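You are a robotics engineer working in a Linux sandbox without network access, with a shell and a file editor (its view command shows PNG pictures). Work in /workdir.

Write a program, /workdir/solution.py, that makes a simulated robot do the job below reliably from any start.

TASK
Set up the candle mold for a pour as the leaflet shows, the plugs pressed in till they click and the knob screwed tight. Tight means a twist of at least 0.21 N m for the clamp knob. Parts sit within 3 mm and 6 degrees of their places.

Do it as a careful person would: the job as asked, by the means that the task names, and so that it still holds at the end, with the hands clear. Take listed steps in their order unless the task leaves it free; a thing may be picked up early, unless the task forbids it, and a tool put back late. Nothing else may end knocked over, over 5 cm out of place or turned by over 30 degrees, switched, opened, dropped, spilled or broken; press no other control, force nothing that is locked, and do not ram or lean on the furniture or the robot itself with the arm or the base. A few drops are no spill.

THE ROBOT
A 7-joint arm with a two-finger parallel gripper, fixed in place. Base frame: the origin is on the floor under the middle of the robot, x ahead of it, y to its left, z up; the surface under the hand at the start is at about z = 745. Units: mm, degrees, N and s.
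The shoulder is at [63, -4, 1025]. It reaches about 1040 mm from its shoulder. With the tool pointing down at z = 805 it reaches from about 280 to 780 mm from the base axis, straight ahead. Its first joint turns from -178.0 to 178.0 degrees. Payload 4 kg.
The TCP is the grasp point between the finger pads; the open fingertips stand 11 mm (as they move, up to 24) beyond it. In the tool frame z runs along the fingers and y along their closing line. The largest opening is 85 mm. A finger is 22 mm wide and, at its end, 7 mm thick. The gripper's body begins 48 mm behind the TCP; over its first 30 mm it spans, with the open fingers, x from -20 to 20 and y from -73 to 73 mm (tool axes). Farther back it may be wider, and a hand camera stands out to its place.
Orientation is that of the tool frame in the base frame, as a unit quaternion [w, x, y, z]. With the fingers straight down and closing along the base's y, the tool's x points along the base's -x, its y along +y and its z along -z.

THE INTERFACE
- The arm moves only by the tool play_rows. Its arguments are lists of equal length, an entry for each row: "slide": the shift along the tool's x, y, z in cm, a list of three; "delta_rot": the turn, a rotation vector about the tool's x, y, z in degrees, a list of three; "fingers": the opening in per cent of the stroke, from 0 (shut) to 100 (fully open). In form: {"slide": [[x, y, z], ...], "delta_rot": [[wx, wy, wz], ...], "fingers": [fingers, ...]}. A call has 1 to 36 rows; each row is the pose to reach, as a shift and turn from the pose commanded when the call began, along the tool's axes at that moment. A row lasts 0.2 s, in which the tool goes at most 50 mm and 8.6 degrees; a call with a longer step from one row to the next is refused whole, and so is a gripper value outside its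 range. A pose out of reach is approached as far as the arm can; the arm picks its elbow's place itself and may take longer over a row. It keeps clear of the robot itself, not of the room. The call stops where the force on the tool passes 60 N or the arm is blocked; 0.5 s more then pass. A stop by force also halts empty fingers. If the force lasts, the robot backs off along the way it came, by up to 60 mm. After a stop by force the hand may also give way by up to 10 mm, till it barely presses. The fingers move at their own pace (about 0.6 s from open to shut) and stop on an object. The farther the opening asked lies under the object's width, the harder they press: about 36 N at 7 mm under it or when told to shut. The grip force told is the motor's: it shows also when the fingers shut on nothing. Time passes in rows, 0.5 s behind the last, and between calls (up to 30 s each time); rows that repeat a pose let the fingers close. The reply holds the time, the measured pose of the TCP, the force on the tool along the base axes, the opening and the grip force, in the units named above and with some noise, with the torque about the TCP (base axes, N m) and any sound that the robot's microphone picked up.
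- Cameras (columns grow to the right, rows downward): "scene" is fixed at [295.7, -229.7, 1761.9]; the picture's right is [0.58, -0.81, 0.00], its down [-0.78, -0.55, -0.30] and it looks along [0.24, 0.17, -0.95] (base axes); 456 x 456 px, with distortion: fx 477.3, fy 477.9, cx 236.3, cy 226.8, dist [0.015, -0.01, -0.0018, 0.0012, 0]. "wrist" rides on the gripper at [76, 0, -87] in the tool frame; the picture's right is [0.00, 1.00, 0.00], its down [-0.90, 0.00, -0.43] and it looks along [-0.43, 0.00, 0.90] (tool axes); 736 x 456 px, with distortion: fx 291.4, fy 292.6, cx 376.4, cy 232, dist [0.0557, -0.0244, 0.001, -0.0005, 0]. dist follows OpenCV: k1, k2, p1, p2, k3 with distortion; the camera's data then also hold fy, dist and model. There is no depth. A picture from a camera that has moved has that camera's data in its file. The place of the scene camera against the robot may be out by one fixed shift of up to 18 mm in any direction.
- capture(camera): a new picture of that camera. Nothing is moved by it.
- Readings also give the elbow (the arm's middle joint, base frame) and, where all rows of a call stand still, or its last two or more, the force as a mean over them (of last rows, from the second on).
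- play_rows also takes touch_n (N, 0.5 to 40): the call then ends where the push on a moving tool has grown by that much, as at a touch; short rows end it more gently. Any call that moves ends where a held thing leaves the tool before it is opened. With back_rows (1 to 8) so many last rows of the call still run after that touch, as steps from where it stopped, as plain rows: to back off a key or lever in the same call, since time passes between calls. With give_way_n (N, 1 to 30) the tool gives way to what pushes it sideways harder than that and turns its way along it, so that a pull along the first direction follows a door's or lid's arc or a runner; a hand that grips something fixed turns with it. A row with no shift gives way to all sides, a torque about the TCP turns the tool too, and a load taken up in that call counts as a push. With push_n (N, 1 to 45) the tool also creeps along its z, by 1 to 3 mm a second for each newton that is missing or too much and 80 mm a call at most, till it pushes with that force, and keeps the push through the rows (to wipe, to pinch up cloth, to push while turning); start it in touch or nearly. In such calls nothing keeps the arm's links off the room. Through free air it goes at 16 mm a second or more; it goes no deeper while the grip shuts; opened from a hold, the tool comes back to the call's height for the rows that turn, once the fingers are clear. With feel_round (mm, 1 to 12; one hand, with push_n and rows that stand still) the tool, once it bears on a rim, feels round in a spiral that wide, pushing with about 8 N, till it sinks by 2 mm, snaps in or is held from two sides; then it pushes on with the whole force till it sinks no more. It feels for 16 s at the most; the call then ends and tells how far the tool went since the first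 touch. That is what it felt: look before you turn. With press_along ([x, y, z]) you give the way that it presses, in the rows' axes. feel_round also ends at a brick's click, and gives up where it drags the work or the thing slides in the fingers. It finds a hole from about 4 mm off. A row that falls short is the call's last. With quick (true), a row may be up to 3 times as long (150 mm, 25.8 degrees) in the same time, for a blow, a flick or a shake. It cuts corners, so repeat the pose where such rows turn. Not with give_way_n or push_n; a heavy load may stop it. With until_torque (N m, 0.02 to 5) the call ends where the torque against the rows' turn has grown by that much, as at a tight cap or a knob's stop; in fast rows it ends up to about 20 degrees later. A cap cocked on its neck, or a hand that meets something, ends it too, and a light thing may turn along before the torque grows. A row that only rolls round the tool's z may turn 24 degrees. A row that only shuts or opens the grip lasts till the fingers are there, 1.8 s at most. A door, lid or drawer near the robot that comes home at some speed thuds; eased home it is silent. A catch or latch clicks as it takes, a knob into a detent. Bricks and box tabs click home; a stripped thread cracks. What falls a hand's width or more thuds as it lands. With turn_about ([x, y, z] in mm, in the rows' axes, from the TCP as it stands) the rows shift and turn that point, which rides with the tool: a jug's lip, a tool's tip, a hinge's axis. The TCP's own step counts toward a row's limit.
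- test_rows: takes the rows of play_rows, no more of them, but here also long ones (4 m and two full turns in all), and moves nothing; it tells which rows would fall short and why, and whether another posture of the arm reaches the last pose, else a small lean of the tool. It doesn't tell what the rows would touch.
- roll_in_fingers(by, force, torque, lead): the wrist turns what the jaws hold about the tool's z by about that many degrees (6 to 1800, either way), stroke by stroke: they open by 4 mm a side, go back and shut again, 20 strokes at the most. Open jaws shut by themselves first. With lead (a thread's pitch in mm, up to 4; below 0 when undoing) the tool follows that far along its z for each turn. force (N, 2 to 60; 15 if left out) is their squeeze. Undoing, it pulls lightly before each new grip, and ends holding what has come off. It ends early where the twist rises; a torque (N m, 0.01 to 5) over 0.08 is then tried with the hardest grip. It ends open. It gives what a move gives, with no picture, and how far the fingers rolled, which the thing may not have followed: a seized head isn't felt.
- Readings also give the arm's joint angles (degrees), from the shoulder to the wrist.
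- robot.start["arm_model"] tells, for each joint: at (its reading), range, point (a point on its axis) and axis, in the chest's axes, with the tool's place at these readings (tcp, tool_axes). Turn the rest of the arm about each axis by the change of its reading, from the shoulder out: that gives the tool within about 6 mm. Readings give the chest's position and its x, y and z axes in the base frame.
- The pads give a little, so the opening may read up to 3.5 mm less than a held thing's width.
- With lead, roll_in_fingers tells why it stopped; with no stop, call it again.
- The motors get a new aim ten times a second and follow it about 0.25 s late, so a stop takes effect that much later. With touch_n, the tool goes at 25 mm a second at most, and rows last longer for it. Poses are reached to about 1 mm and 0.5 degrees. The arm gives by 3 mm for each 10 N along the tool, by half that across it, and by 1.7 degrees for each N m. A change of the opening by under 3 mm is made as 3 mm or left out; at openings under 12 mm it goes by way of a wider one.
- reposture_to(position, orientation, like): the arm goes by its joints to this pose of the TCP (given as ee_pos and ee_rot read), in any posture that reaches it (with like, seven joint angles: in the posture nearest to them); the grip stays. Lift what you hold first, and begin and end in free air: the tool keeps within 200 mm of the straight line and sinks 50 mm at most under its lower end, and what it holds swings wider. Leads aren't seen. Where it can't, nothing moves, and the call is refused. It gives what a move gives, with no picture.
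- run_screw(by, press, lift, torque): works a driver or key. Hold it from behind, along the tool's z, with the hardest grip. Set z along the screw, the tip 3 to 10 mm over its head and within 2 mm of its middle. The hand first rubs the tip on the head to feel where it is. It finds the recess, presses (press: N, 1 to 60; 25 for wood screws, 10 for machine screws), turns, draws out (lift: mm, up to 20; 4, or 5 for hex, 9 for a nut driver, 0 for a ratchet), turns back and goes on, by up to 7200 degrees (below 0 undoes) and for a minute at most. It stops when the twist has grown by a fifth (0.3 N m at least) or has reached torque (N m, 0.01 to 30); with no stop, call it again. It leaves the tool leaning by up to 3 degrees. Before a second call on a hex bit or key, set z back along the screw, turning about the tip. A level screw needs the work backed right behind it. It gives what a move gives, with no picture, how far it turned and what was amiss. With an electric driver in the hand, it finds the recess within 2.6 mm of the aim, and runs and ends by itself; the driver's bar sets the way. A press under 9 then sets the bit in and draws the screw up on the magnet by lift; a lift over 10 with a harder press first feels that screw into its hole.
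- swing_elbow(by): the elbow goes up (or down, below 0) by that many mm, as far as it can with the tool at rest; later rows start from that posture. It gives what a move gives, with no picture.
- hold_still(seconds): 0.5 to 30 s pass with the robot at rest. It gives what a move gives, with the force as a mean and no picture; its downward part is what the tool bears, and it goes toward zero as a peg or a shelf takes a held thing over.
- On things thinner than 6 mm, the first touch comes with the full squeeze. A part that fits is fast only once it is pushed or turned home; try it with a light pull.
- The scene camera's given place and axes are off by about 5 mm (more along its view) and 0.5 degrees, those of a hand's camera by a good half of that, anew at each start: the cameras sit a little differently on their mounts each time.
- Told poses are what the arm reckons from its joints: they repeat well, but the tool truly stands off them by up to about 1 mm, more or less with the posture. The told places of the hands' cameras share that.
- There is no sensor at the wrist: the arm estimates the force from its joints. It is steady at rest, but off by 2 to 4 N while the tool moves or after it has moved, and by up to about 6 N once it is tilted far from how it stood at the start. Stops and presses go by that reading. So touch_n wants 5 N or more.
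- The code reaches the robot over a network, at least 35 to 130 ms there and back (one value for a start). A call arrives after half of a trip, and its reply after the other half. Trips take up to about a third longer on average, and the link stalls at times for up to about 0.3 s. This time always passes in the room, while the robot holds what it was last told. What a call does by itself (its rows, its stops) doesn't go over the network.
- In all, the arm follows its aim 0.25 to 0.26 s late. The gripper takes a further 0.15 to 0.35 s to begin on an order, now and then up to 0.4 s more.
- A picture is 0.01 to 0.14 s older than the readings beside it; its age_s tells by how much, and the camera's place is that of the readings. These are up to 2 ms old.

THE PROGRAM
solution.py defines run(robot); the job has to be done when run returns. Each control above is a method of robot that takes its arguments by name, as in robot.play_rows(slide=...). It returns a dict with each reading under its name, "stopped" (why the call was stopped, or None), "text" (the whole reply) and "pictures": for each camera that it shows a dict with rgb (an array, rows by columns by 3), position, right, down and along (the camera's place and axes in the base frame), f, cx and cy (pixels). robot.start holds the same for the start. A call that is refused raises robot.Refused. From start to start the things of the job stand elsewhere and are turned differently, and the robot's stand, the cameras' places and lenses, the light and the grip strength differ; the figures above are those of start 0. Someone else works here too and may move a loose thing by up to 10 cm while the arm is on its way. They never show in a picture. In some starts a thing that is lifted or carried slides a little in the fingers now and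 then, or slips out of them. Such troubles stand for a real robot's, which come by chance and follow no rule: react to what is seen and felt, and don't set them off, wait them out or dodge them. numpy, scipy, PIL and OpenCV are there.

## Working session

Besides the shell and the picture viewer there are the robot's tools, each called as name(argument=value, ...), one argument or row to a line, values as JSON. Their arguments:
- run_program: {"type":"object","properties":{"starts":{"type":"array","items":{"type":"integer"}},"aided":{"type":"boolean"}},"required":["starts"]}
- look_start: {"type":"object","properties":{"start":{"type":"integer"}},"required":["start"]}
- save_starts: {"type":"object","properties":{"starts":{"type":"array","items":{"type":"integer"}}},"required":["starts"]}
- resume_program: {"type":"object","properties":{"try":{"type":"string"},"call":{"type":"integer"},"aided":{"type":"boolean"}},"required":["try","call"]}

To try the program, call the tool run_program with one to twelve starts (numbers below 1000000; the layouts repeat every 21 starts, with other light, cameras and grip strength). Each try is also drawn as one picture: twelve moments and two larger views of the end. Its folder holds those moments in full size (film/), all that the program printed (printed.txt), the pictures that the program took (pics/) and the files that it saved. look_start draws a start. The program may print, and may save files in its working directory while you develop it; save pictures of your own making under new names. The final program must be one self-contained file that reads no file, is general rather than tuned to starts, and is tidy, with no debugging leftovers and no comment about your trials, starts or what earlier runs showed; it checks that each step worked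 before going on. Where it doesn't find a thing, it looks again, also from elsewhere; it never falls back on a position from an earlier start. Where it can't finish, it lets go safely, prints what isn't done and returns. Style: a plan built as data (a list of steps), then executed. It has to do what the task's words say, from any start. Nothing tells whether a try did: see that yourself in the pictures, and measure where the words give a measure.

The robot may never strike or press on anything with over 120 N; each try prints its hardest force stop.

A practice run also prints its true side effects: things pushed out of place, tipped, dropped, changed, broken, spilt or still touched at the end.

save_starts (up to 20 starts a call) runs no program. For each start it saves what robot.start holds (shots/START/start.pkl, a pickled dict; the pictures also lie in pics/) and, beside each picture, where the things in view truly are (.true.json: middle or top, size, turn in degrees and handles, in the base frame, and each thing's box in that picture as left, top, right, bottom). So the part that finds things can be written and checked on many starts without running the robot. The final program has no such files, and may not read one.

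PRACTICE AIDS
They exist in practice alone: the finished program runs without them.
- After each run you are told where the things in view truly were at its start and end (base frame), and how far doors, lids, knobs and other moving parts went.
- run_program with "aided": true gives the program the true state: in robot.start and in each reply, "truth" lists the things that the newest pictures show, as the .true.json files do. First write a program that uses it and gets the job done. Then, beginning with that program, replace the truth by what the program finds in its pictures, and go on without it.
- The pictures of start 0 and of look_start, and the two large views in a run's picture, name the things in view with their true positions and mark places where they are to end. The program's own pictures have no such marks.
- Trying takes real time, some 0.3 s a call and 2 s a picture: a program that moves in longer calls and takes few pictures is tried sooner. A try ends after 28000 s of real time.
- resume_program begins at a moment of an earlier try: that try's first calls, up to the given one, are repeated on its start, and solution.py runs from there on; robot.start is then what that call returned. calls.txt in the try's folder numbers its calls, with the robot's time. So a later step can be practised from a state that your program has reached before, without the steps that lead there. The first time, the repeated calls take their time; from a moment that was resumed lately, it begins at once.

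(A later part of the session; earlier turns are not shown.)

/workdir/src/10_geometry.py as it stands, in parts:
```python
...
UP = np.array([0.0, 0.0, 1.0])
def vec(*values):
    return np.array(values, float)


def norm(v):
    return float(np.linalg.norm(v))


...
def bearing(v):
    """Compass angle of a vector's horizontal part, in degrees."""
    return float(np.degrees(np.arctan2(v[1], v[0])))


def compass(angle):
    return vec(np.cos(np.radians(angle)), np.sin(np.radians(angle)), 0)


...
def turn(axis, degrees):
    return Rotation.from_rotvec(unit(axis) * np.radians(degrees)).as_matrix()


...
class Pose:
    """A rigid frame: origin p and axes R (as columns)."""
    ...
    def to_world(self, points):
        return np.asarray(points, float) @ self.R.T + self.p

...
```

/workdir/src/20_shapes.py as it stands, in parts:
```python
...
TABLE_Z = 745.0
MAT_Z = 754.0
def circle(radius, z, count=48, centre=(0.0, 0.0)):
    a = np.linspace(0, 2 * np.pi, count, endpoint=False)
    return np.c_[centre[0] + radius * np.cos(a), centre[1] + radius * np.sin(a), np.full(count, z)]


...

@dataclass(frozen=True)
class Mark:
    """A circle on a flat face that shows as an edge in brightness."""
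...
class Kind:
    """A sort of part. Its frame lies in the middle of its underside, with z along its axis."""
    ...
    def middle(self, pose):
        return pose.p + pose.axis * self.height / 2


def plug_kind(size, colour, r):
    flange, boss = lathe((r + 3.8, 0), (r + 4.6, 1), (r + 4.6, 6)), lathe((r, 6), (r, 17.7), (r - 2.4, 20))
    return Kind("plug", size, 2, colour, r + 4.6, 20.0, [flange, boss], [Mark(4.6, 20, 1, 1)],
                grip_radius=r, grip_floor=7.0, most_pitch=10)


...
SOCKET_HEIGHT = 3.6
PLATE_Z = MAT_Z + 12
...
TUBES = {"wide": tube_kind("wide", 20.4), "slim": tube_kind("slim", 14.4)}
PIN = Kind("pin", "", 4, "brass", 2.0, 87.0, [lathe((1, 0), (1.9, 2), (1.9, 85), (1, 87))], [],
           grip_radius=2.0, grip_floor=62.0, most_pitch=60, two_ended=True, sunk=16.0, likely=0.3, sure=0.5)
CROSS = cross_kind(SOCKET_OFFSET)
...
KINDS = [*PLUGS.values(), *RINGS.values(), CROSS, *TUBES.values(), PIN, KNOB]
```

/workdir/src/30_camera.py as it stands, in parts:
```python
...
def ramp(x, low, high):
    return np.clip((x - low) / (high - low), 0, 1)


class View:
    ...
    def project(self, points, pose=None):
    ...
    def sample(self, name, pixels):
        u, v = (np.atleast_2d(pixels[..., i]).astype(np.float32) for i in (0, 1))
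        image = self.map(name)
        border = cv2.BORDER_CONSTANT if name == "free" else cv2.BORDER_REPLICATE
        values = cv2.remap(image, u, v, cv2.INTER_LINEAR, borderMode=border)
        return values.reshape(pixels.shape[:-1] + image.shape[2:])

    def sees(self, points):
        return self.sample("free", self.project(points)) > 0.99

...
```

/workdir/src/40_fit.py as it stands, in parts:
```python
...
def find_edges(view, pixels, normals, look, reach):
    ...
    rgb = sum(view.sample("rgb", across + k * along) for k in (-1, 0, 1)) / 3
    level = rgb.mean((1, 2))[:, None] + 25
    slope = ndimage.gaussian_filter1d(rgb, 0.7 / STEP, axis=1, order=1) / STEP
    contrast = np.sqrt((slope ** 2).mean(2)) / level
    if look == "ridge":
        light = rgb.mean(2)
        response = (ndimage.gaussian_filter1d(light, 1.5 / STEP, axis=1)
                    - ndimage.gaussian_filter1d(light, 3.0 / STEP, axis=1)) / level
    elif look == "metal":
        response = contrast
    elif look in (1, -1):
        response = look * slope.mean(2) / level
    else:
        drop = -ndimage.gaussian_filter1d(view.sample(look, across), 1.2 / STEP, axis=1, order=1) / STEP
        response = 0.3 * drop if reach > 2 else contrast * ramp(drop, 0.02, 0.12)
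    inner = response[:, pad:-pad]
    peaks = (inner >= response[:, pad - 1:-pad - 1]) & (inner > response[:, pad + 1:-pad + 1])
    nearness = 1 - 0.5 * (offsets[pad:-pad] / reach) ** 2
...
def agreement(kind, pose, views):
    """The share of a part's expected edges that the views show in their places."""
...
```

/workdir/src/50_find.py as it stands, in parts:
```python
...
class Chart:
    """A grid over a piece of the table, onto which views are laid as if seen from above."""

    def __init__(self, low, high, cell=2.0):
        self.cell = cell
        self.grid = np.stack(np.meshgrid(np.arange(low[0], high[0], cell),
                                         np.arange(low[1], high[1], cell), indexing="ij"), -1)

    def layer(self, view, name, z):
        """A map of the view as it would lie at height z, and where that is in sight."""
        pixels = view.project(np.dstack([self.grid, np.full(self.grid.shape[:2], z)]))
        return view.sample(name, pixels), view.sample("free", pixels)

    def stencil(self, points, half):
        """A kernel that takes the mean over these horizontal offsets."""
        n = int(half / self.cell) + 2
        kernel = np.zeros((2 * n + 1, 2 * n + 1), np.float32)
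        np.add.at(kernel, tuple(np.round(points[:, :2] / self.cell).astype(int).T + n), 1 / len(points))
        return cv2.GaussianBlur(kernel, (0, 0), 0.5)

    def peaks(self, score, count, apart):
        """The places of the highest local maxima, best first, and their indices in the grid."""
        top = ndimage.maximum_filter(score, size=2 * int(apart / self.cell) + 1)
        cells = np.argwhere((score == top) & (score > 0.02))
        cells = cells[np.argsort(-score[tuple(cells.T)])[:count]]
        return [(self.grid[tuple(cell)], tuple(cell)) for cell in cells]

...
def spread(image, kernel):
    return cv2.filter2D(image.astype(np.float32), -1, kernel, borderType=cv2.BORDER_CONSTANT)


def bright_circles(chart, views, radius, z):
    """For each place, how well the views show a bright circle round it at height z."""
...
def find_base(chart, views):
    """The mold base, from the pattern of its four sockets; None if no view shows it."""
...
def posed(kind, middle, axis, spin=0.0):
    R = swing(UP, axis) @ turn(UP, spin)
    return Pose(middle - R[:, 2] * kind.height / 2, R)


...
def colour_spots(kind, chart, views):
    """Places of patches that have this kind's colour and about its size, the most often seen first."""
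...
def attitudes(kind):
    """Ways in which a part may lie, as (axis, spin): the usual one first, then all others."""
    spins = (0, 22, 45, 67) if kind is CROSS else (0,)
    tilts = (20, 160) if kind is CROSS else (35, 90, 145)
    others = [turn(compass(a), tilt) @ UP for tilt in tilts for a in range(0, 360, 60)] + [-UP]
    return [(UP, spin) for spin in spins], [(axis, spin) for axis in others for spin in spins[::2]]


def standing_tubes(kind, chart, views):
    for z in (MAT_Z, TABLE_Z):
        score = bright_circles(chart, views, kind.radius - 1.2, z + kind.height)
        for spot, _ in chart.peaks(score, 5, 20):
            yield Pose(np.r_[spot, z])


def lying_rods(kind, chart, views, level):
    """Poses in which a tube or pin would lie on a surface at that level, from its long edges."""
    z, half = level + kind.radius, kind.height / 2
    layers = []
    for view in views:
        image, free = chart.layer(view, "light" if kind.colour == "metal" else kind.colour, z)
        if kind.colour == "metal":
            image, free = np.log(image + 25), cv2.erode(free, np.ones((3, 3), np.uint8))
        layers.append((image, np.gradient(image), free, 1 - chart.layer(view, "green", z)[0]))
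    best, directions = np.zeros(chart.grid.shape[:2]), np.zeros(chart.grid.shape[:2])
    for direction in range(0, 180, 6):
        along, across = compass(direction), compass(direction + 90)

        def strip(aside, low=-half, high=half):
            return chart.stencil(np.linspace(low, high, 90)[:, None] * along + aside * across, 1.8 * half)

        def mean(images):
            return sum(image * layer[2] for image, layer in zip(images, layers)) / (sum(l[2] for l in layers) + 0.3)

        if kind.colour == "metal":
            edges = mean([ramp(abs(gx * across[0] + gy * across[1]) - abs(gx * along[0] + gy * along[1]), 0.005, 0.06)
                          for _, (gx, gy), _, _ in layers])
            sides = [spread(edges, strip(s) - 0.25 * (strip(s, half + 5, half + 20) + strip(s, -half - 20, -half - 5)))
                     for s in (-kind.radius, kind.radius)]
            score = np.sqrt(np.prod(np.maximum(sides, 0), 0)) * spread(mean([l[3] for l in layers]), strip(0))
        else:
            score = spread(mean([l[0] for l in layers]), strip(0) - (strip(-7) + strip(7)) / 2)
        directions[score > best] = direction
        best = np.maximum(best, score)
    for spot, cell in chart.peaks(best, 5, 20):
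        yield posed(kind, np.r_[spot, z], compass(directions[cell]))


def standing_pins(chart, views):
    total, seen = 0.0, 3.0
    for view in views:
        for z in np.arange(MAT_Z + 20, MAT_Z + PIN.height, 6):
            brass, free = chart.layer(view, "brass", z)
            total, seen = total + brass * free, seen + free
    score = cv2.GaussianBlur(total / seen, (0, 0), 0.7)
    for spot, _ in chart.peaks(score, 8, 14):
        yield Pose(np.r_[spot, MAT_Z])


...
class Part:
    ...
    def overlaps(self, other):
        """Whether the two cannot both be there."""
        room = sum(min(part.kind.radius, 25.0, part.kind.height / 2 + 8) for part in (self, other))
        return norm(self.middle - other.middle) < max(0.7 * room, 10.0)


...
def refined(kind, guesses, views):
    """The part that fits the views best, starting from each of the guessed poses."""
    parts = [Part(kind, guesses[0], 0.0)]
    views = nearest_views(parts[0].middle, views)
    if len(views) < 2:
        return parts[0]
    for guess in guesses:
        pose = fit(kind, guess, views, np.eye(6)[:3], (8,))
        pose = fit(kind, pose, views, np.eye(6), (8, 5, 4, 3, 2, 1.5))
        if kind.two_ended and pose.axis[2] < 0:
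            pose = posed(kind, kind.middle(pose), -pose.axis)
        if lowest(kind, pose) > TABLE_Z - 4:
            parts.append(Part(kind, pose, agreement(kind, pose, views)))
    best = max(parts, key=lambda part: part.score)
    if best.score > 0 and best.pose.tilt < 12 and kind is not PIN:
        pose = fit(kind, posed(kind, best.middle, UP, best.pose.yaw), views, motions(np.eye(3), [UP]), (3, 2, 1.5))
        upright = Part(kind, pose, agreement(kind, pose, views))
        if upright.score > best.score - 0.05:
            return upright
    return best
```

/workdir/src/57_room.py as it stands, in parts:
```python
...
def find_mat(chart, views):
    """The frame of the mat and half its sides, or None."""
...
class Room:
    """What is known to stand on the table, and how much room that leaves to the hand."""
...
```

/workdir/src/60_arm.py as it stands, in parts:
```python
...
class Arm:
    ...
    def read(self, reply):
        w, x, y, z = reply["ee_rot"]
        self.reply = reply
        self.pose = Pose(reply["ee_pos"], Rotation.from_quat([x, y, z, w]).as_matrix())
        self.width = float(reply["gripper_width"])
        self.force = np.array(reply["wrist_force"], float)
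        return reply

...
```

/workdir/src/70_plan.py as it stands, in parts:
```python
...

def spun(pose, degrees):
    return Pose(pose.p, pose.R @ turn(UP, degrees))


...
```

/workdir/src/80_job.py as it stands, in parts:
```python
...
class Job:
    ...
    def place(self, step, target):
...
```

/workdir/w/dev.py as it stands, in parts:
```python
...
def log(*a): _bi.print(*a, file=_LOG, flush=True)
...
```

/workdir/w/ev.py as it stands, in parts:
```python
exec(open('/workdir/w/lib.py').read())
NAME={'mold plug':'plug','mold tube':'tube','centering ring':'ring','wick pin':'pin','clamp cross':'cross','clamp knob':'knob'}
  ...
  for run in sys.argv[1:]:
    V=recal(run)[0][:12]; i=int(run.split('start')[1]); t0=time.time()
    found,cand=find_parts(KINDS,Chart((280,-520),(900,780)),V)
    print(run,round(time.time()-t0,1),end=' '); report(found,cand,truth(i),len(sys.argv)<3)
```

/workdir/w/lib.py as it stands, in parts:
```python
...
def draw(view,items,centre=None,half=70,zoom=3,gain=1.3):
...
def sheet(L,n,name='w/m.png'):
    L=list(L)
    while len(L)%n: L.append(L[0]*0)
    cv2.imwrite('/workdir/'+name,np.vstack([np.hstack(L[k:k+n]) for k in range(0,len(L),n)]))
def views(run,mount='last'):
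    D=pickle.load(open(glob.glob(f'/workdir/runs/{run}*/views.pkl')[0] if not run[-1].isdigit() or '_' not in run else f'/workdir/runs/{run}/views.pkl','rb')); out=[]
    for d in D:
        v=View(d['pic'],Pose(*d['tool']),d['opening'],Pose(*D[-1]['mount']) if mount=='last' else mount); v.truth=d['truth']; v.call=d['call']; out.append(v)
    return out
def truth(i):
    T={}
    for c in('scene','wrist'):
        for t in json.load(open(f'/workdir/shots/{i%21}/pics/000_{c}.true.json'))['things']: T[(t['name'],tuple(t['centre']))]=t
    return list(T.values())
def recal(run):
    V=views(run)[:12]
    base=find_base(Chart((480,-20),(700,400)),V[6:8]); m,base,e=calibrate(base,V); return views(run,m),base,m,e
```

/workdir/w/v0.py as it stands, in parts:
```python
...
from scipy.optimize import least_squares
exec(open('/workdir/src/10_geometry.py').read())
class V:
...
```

```bash
cd /workdir && python3 - <<'E'
s=open('src/20_shapes.py').read()
s=s.replace('''(r - 2.4, 20))
    return Kind("plug", size, 2, colour, r + 4.6, 20.0, [flange, boss], [Mark(4.6, 20, 1, 1)],
''','''(r - 2.3, 20))
    marks = [Mark(4.6, 20, 1, 1), Mark(r - 2.3, 20, 1, -1)]
    return Kind("plug", size, 2, colour, r + 4.6, 20.0, [flange, boss], marks,
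''')
open('src/20_shapes.py','w').write(s)
s=open('src/40_fit.py').read()
s=s.replace('''    elif look == "metal":
        response = contrast''','''    elif look == "metal" or (look == "brass" and reach <= 2):
        response = contrast''')
open('src/40_fit.py','w').write(s)
E
python3 /tmp/t.py | head -4; python3 /tmp/t.py | tail -10 | grep '\['
```

```text
[1.11 0.04 0.1 ] 1.2 0.87 [0.92, 0.82] absent 0.0 holder 0.86
[ 0.72 -0.16 -1.05] 1.3 0.82 [0.78, 0.85] absent 0.0 holder 0.84
[ 0.97 -0.48 -0.39] 0.5 0.74 [0.65, 0.83] absent 0.21 holder 0.89
[ 0.72  0.07 -0.48] 1.0 0.72 [0.78, 0.66] absent 0.72 holder 0.87
[ 693.48 -248.68  762.81] 0.7654169950268971
[614.99 174.33 764.76] 0.7295473471359677
```

```bash
cd /workdir && sed -i 's/, sunk=16.0, likely=0.3, sure=0.5)/, sunk=16.0)/' src/20_shapes.py && cat > src/55_survey.py <<'E'


def guesses_of(kind, chart, views):
    """Rough poses of things that may be of this kind: lists of them, one for each place.

    The poses in which such a part usually rests come first, then the unusual ones.
    """
    if kind.two_ended:
        standing = list(standing_pins(chart, views) if kind is PIN else standing_tubes(kind, chart, views))
        yield [[pose] for pose in standing]
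        tipped = [turn(compass(a), 14) @ UP for a in range(0, 360, 60)]
        yield ([[posed(kind, pose.p + (UP - axis / 2) * kind.height, axis) for axis in tipped] for pose in standing]
               + [[pose] for pose in lying_rods(kind, chart, views)])
    else:
        spots = colour_spots(kind, chart, views)
        for ways in attitudes(kind):
            yield [[posed(kind, spot, axis, spin) for axis, spin in ways] for spot in spots]


def find_parts(chart, views, known):
    """The parts that the views show on a chart, other than the known ones."""
    def missing(kind, parts):
        return kind.count - sum(part.kind is kind for part in known + parts)

    sources = {kind: guesses_of(kind, chart, views) for kind in KINDS}
    candidates, found = [], []
    for _ in ("usual", "unusual"):
        sure = [part for part in found if part.score > part.kind.sure]
        for kind in KINDS:
            if missing(kind, sure) > 0:
                candidates += [refined(kind, guesses, views) for guesses in next(sources[kind])
                               if not any(Part(kind, guesses[0]).overlaps(part) for part in known + sure)]
        found = []
        for part in sorted(candidates, key=lambda part: -part.score):
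            if (part.score > part.kind.likely and missing(part.kind, found) > 0
                    and not any(part.overlaps(other) for other in known + found)):
                found.append(part)
    find_parts.candidates = candidates #DEV
    return found


def with_spokes_on_axes(ring, views):
    """A ring's pose, turned about its axis so that its spokes lie along its x and y."""
    inner, hub = (mark.radius for mark in ring.kind.marks[:2])
    likeness = np.zeros(360)
    for view in views:
        def colours(radius):
            pixels = view.project(ring.pose.to_world(circle(radius, ring.kind.height, 360)))
            return view.sample("rgb", pixels), view.sample("free", pixels)

        face = np.median(colours(inner + 3)[0], 0)
        for radius in np.linspace(hub + 1.5, inner - 1.5, 4):
            rgb, free = colours(radius)
            likeness += free * np.exp(-3 * np.linalg.norm(rgb - face, axis=1) / norm(face))
    return spun(ring.pose, np.argmax(ndimage.gaussian_filter1d(likeness.reshape(4, 90).sum(0), 2, mode="wrap")))
E
python3 - <<'E'
s=open('/workdir/src/50_find.py').read()
s=s.replace('''def lying_rods(kind, chart, views, level):
    """Poses in which a tube or pin would lie on a surface at that level, from its long edges."""
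''','''def lying_rods(kind, chart, views):
    """Poses in which a tube or pin might lie on the table, the mat or the mold's plate."""
    for level in (TABLE_Z, MAT_Z, PLATE_Z + SOCKET_HEIGHT):
        yield from rods_at(kind, chart, views, level)


def rods_at(kind, chart, views, level):
    """Poses in which a tube or pin would lie on a surface at that level, from its long edges."""
''')
open('/workdir/src/50_find.py','w').write(s)
s=open('/workdir/src/70_plan.py').read()
a=s.index('def spun'); b=s.index('@dataclass\nclass Grasp')
h=s[a:b]; s=s[:a]+s[b:]
open('/workdir/src/70_plan.py','w').write(s)
open('/workdir/src/10_geometry.py','a').write('\n\n'+h.rstrip()+'\n')
s=open('/workdir/w/ev.py').read()
s=s.replace("V=recal(run)[0][:12];","V,base=recal(run)[:2]; V=V[:12 if run<'008' else 15];").replace("found,cand=find_parts(KINDS,Chart((280,-520),(900,780)),V)","found=find_parts(Chart(base.p+vec(-300,-500,0),base.p+vec(290,500,0)),V,[]); cand=find_parts.candidates")
open('/workdir/w/ev.py','w').write(s)
s=open('/workdir/w/lib.py').read()
s=s.replace("V=views(run)[:12]\n    base=find_base(Chart((480,-20),(700,400)),V[6:8])","V=views(run)[:12 if run<'008' else 15]\n    base=find_base(Chart((480,-20),(700,400)),V[6:8] if run<'008' else V[1:3])")
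open('/workdir/w/lib.py','w').write(s)
E
tail -22 src/10_geometry.py; (python3 w/ev.py 007_start10 007_start2 007_start12 > /tmp/a.txt &  python3 w/ev.py 007_start16 007_start18 007_start6 009_start0 > /tmp/b.txt; wait); cat /tmp/a.txt /tmp/b.txt
```

```text
    def raised(self, height):
        return self.shifted(UP * height)

    @property
    def axis(self):
        return self.R[:, 2]

    @property
    def tilt(self):
        return angle_between(self.axis, UP)

    @property
    def yaw(self):
        return bearing(swing(self.axis, UP) @ self.R[:, 0])


def spun(pose, degrees):
    return Pose(pose.p, pose.R @ turn(UP, degrees))


def backed(tool, distance):
    return tool.shifted(-tool.axis * distance)
007_start10 37.9 17 ?? knob 0.73 [ 742.28 -230.57  762.41] t0; ?? wide plug 0.71 [593.98 352.5  764.11] t0; MISSED wide mold tube [811.0, 411.0, 768.0] t90; false: slim plug 0.47o, slim ring 0.45o, slim ring 0.41o, slim plug 0.40o, wide plug 0.40o, wide plug 0.37o
007_start2 38.9 17 ?? knob 0.78 [ 811.42 -120.35  762.49] t0; pin 0.83 e=[1.48 1.35 1.53] t1/2; ?? wide plug 0.80 [665.63 395.87 763.85] t0; MISSED wide mold tube [717.0, 563.0, 789.0] t0; false: slim ring 0.47o, slim ring 0.45o, slim plug 0.44o, pin 0.44, wide plug 0.43o, slim plug 0.41o
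007_start12 34.5 17 ?? pin 0.94 [710.67 -84.56 797.62] t2; ?? pin 0.88 [ 710.78 -124.61  796.49] t2; MISSED wide mold tube [776.0, 504.0, 768.0] t90; false: slim ring 0.50o, wide plug 0.47o, slim plug 0.45o, wide ring 0.43o, slim plug 0.42o, slim ring 0.42o
007_start16 79.9 18 ?? knob 0.66 [ 739.05 -181.95  766.44] t171; slim plug 0.53 e=[ 3.36 -0.98 -6.55] t170/28; ?? wide plug 0.63 [699.15 148.14 765.33] t0; false: slim plug 0.51o, slim ring 0.44o, slim plug 0.43o, slim ring 0.43o, slim plug 0.42o, wide ring 0.39o
007_start18 30.3 18 ?? knob 0.78 [ 753.48 -236.83  761.96] t0; ?? wide plug 0.77 [600.85 330.39 763.95] t0; false: pin 0.48, slim ring 0.46o, pin 0.42, wide plug 0.42o, slim plug 0.41o, slim ring 0.41o
007_start6 17.6 18 ?? knob 0.65 [ 798.41 -166.66  762.02] t0; ?? wide plug 0.64 [660.76 297.11 763.76] t0; false: slim ring 0.42o, slim plug 0.42o, wide plug 0.38o, wide plug 0.37o, slim ring 0.37o, wide ring 0.32o
009_start0 20.3 18 ?? knob 0.73 [ 693.39 -248.26  762.74] t0; ?? wide plug 0.77 [615.14 174.58 764.67] t0; false: slim plug 0.48o, slim ring 0.46o, slim ring 0.43o, wide ring 0.43o, wide plug 0.43o, slim plug 0.42o
```

```bash
cd /workdir && cat > /tmp/t.py <<'E'
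exec(open('/workdir/w/lib.py').read())
L=[]
for run,T,ax in (('007_start10',vec(811,411,768.5),90),('007_start12',vec(776,504,768.5),None)):
    V,base=recal(run)[:2]; V=V[:12]; k=TUBES['wide']
    ch=Chart(base.p+vec(-300,-500,0),base.p+vec(290,500,0))
    t=[t for t in truth(int(run[9:])) if norm(t['centre']-T)<3][0]; print(t)
    print([bool(v.sees(T)) for v in V])
    for p in rods_at(k,ch,V,TABLE_Z):
        r=refined(k,[p],V); print(k.middle(p),round(bearing(p.axis)),r.middle,round(r.score,2))
    for a in (t['yaw'],t['yaw']+90):
        r=refined(k,[posed(k,T,compass(a))],V); print('true',a,r.middle,round(r.score,2))
    L+=[draw(v,[(k,r.pose)],centre=T,half=75,zoom=2) for v in V if v.sees(T)]
sheet(L,4)
E
python3 /tmp/t.py
```

```text
{'name': 'wide mold tube', 'centre': [811.0, 411.0, 768.0], 'size': [47.0, 47.0, 70.0], 'yaw': 90.0, 'tilt': 90, 'foot_top_z': [739.0, 796.0], 'box': [495, 373, 511, 397]}
[False, False, False, True, True, False, False, False, False, False, False, True]
[531.64  95.38 768.5 ] 30 [532.08  95.8  770.33] 0.26
[607.64 175.38 768.5 ] 12 [606.03 174.48 766.25] 0.26
[561.64 159.38 768.5 ] 132 [559.35 160.59 769.54] 0.28
[597.64 119.38 768.5 ] 132 [600.73 118.38 768.81] 0.25
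[809.64 403.38 768.5 ] 0 [809.64 403.38 768.5 ] 0.0
true 90.0 [810.3  410.35 769.67] 0.06
true 180.0 [811.89 410.09 766.53] 0.61
{'name': 'wide mold tube', 'centre': [776.0, 504.0, 768.0], 'size': [47.0, 47.0, 70.0], 'yaw': 148.0, 'tilt': 90, 'foot_top_z': [739.0, 796.0], 'box': [663, 312, 738, 365]}
[False, False, False, True, True, False, False, False, False, False, False, False]
[536.52  63.14 768.5 ] 114 [536.07  64.16 770.52] 0.29
[624.52 137.14 768.5 ] 60 [624.52 137.14 768.5 ] 0.0
[600.52  69.14 768.5 ] 132 [602.09  67.51 769.06] 0.27
[534.52 113.14 768.5 ] 66 [534.52 113.14 768.5 ] 0.0
[780.52 219.14 768.5 ] 96 [782.81 218.82 766.41] 0.19
true 148.0 [771.6  500.74 770.32] 0.14
true 238.0 [777.37 503.72 768.26] 0.61
```

```bash
cd /workdir && python3 - <<'E'
s=open('/workdir/src/50_find.py').read()
a=s.index('def standing_tubes'); b=s.index('def standing_pins')
s=s[:a]+'''def standing_tubes(kind, chart, views):
    for z in (MAT_Z, TABLE_Z, PLATE_Z + 6):
        score = bright_circles(chart, views, kind.radius - 1.2, z + kind.height)
        for spot, _ in chart.peaks(score, 4, 20):
            yield Pose(np.r_[spot, z])


def lying_rods(kind, chart, views):
    """Poses in which a tube or pin might lie: the tube found by its long edges, the pin by its colour."""
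    z, half = chart.level + kind.radius, kind.height / 2
    layers = []
    for view in views:
        image, free = chart.layer(view, "brass" if kind is PIN else "light", z)
        steep = 1 / (1 + (np.linalg.norm(chart.grid - view.pose.p[:2], axis=2) / (view.pose.p[2] - z) / 0.6) ** 4)
        layers.append((image if kind is PIN else np.array(np.gradient(np.log(image + 25))),
                       (cv2.erode(free, np.ones((3, 3), np.uint8)) * steep).astype(np.float32)))
    seen = sum(weight for _, weight in layers) + 0.1
    scores, directions = [], range(0, 180, 6)
    for direction in directions:
        along, across = compass(direction), compass(direction + 90)

        def strip(aside, low=-half, high=half):
            return chart.stencil(np.linspace(low, high, 90)[:, None] * along + aside * across, 1.8 * half)

        if kind is PIN:
            brass = sum(image * weight for image, weight in layers) / seen
            scores.append(spread(brass, strip(0) - (strip(-7) + strip(7)) / 2))
            continue
        edges = sum(ramp(abs(gx * across[0] + gy * across[1]) - 2 * abs(gx * along[0] + gy * along[1]), 0.01, 0.05)
                    * weight for (gx, gy), weight in layers) / seen
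        beyond = (strip(0, half + 6, half + 25) + strip(0, -half - 25, -half - 6)) / 2
        lines = cv2.dilate(np.maximum(spread(edges, strip(0) - 0.8 * beyond), 0), np.ones((3, 3), np.uint8))
        step = np.round(1.06 * kind.radius * across[:2] / chart.cell).astype(int)
        scores.append(np.sqrt(np.roll(lines, step, (0, 1)) * np.roll(lines, -step, (0, 1))))
    for spot, cell in chart.peaks(np.max(scores, 0), 12, 14):
        yield posed(kind, np.r_[spot, z[cell]], compass(directions[np.argmax([score[cell] for score in scores])]))


'''+s[b:]
s=s.replace('''    def __init__(self, low, high, cell=2.0):
        self.cell = cell
        self.grid = np.stack(np.meshgrid(np.arange(low[0], high[0], cell),
                                         np.arange(low[1], high[1], cell), indexing="ij"), -1)
''','''    def __init__(self, low, high, room=None, cell=2.0):
        self.cell = cell
        self.grid = np.stack(np.meshgrid(np.arange(low[0], high[0], cell),
                                         np.arange(low[1], high[1], cell), indexing="ij"), -1)
        self.level = room.level(np.insert(self.grid, 2, 0.0, -1)) if room else None
''')
s=s.replace('''            parts.append(Part(kind, pose, agreement(kind, pose, views)))
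''','''            rarity = 0.08 if pose.tilt > 60 and not kind.two_ended else 0.0
            parts.append(Part(kind, pose, agreement(kind, pose, views) - rarity))
''')
open('/workdir/src/50_find.py','w').write(s)
s=open('/workdir/w/ev.py').read()
s=s.replace("found=find_parts(Chart(base.p+vec(-300,-500,0),base.p+vec(290,500,0)),V,[])","lo,hi=base.p+vec(-300,-520,0),base.p+vec(300,520,0); room=Room(base,find_mat(Chart(lo,hi),V),None); found=find_parts(Chart(lo,hi,room),V,[])")
open('/workdir/w/ev.py','w').write(s)
E
cat > /tmp/t.py <<'E'
exec(open('/workdir/w/lib.py').read())
L=[]
for run,T,k in (('007_start10',vec(811,411,768.5),TUBES['wide']),('007_start12',vec(776,504,768.5),TUBES['wide']),('007_start2',vec(476,358,762.5),TUBES['slim'])):
    V,base=recal(run)[:2]; V=V[:12]
    lo,hi=base.p+vec(-300,-520,0),base.p+vec(300,520,0); room=Room(base,find_mat(Chart(lo,hi),V),None); ch=Chart(lo,hi,room); t0=time.time()
    P=list(lying_rods(k,ch,V)); print(run,time.time()-t0)
    for i,p in enumerate(P):
        r=refined(k,[p],V)
        if norm(k.middle(p)-T)<40 or r.score>.35: print(i,k.middle(p),round(bearing(p.axis)),r.middle,round(r.score,2))
E
python3 /tmp/t.py
```

```text
007_start10 1.7610883712768555
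1 [825.64 379.38 768.5 ] 0 [824.56 379.76 769.53] 0.16
2 [825.64 377.38 768.5 ] 0 [824.73 379.85 769.11] 0.16
007_start12 1.6803929805755615
6 [770.52 493.14 768.5 ] 54 [771.99 495.3  767.59] 0.39
7 [768.52 493.14 768.5 ] 54 [770.54 493.2  767.29] 0.38
8 [772.52 493.14 768.5 ] 54 [772.98 496.97 767.57] 0.4
9 [666.52 439.14 777.5 ] 174 [667.71 440.64 777.72] 0.37
11 [666.52 441.14 777.5 ] 174 [667.68 440.71 777.64] 0.37
007_start2 1.7603271007537842
0 [478.74 346.72 762.5 ] 0 [477.96 348.72 761.17] 0.29
1 [474.74 366.72 762.5 ] 0 [476.59 359.48 761.54] 0.79
```

```bash
cd /workdir && python3 - <<'E'
s=open('/workdir/src/50_find.py').read()
s=s.replace('''    for spot, cell in chart.peaks(np.max(scores, 0), 12, 14):
        yield posed(kind, np.r_[spot, z[cell]], compass(directions[np.argmax([score[cell] for score in scores])]))
''','''    for spot, cell in chart.peaks(cv2.GaussianBlur(np.max(scores, 0), (0, 0), 0.8), 10, 14):
        axis = compass(directions[np.argmax([score[cell] for score in scores])])
        yield [posed(kind, np.r_[spot, z[cell]] + shift * axis, axis) for shift in (0, -12, 12)]
''').replace("Poses in which a tube or pin might lie:","Lists of poses in which a tube or pin might lie:")
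open('/workdir/src/50_find.py','w').write(s)
s=open('/workdir/src/55_survey.py').read()
s=s.replace("[[pose] for pose in lying_rods(kind, chart, views)]","list(lying_rods(kind, chart, views))")
open('/workdir/src/55_survey.py','w').write(s)
E
sed -i 's/r=refined(k,\[p\],V)/r=refined(k,p,V); p=p[0]/' /tmp/t.py; python3 /tmp/t.py
```

```text
007_start10 1.767662525177002
1 [825.64 379.38 768.5 ] 0 [810.74 380.28 768.96] 0.21
5 [725.64 487.38 777.5 ] 0 [708.89 489.04 768.51] 0.42
6 [ 739.64 -194.62  777.5 ] 96 [ 740.56 -180.45  779.24] 0.36
007_start12 2.03259539604187
3 [770.52 493.14 768.5 ] 54 [777.37 503.72 768.23] 0.61
4 [668.52 441.14 777.5 ] 174 [680.63 440.22 776.1 ] 0.44
5 [690.52 441.14 777.5 ] 6 [706.83 442.08 772.53] 0.43
007_start2 1.5472428798675537
0 [478.74 346.72 762.5 ] 0 [477.96 348.72 761.17] 0.29
7 [848.74 326.72 762.5 ] 90 [851.12 316.84 759.14] 0.47
8 [828.74 310.72 762.5 ] 96 [831.96 309.94 762.15] 0.5
```

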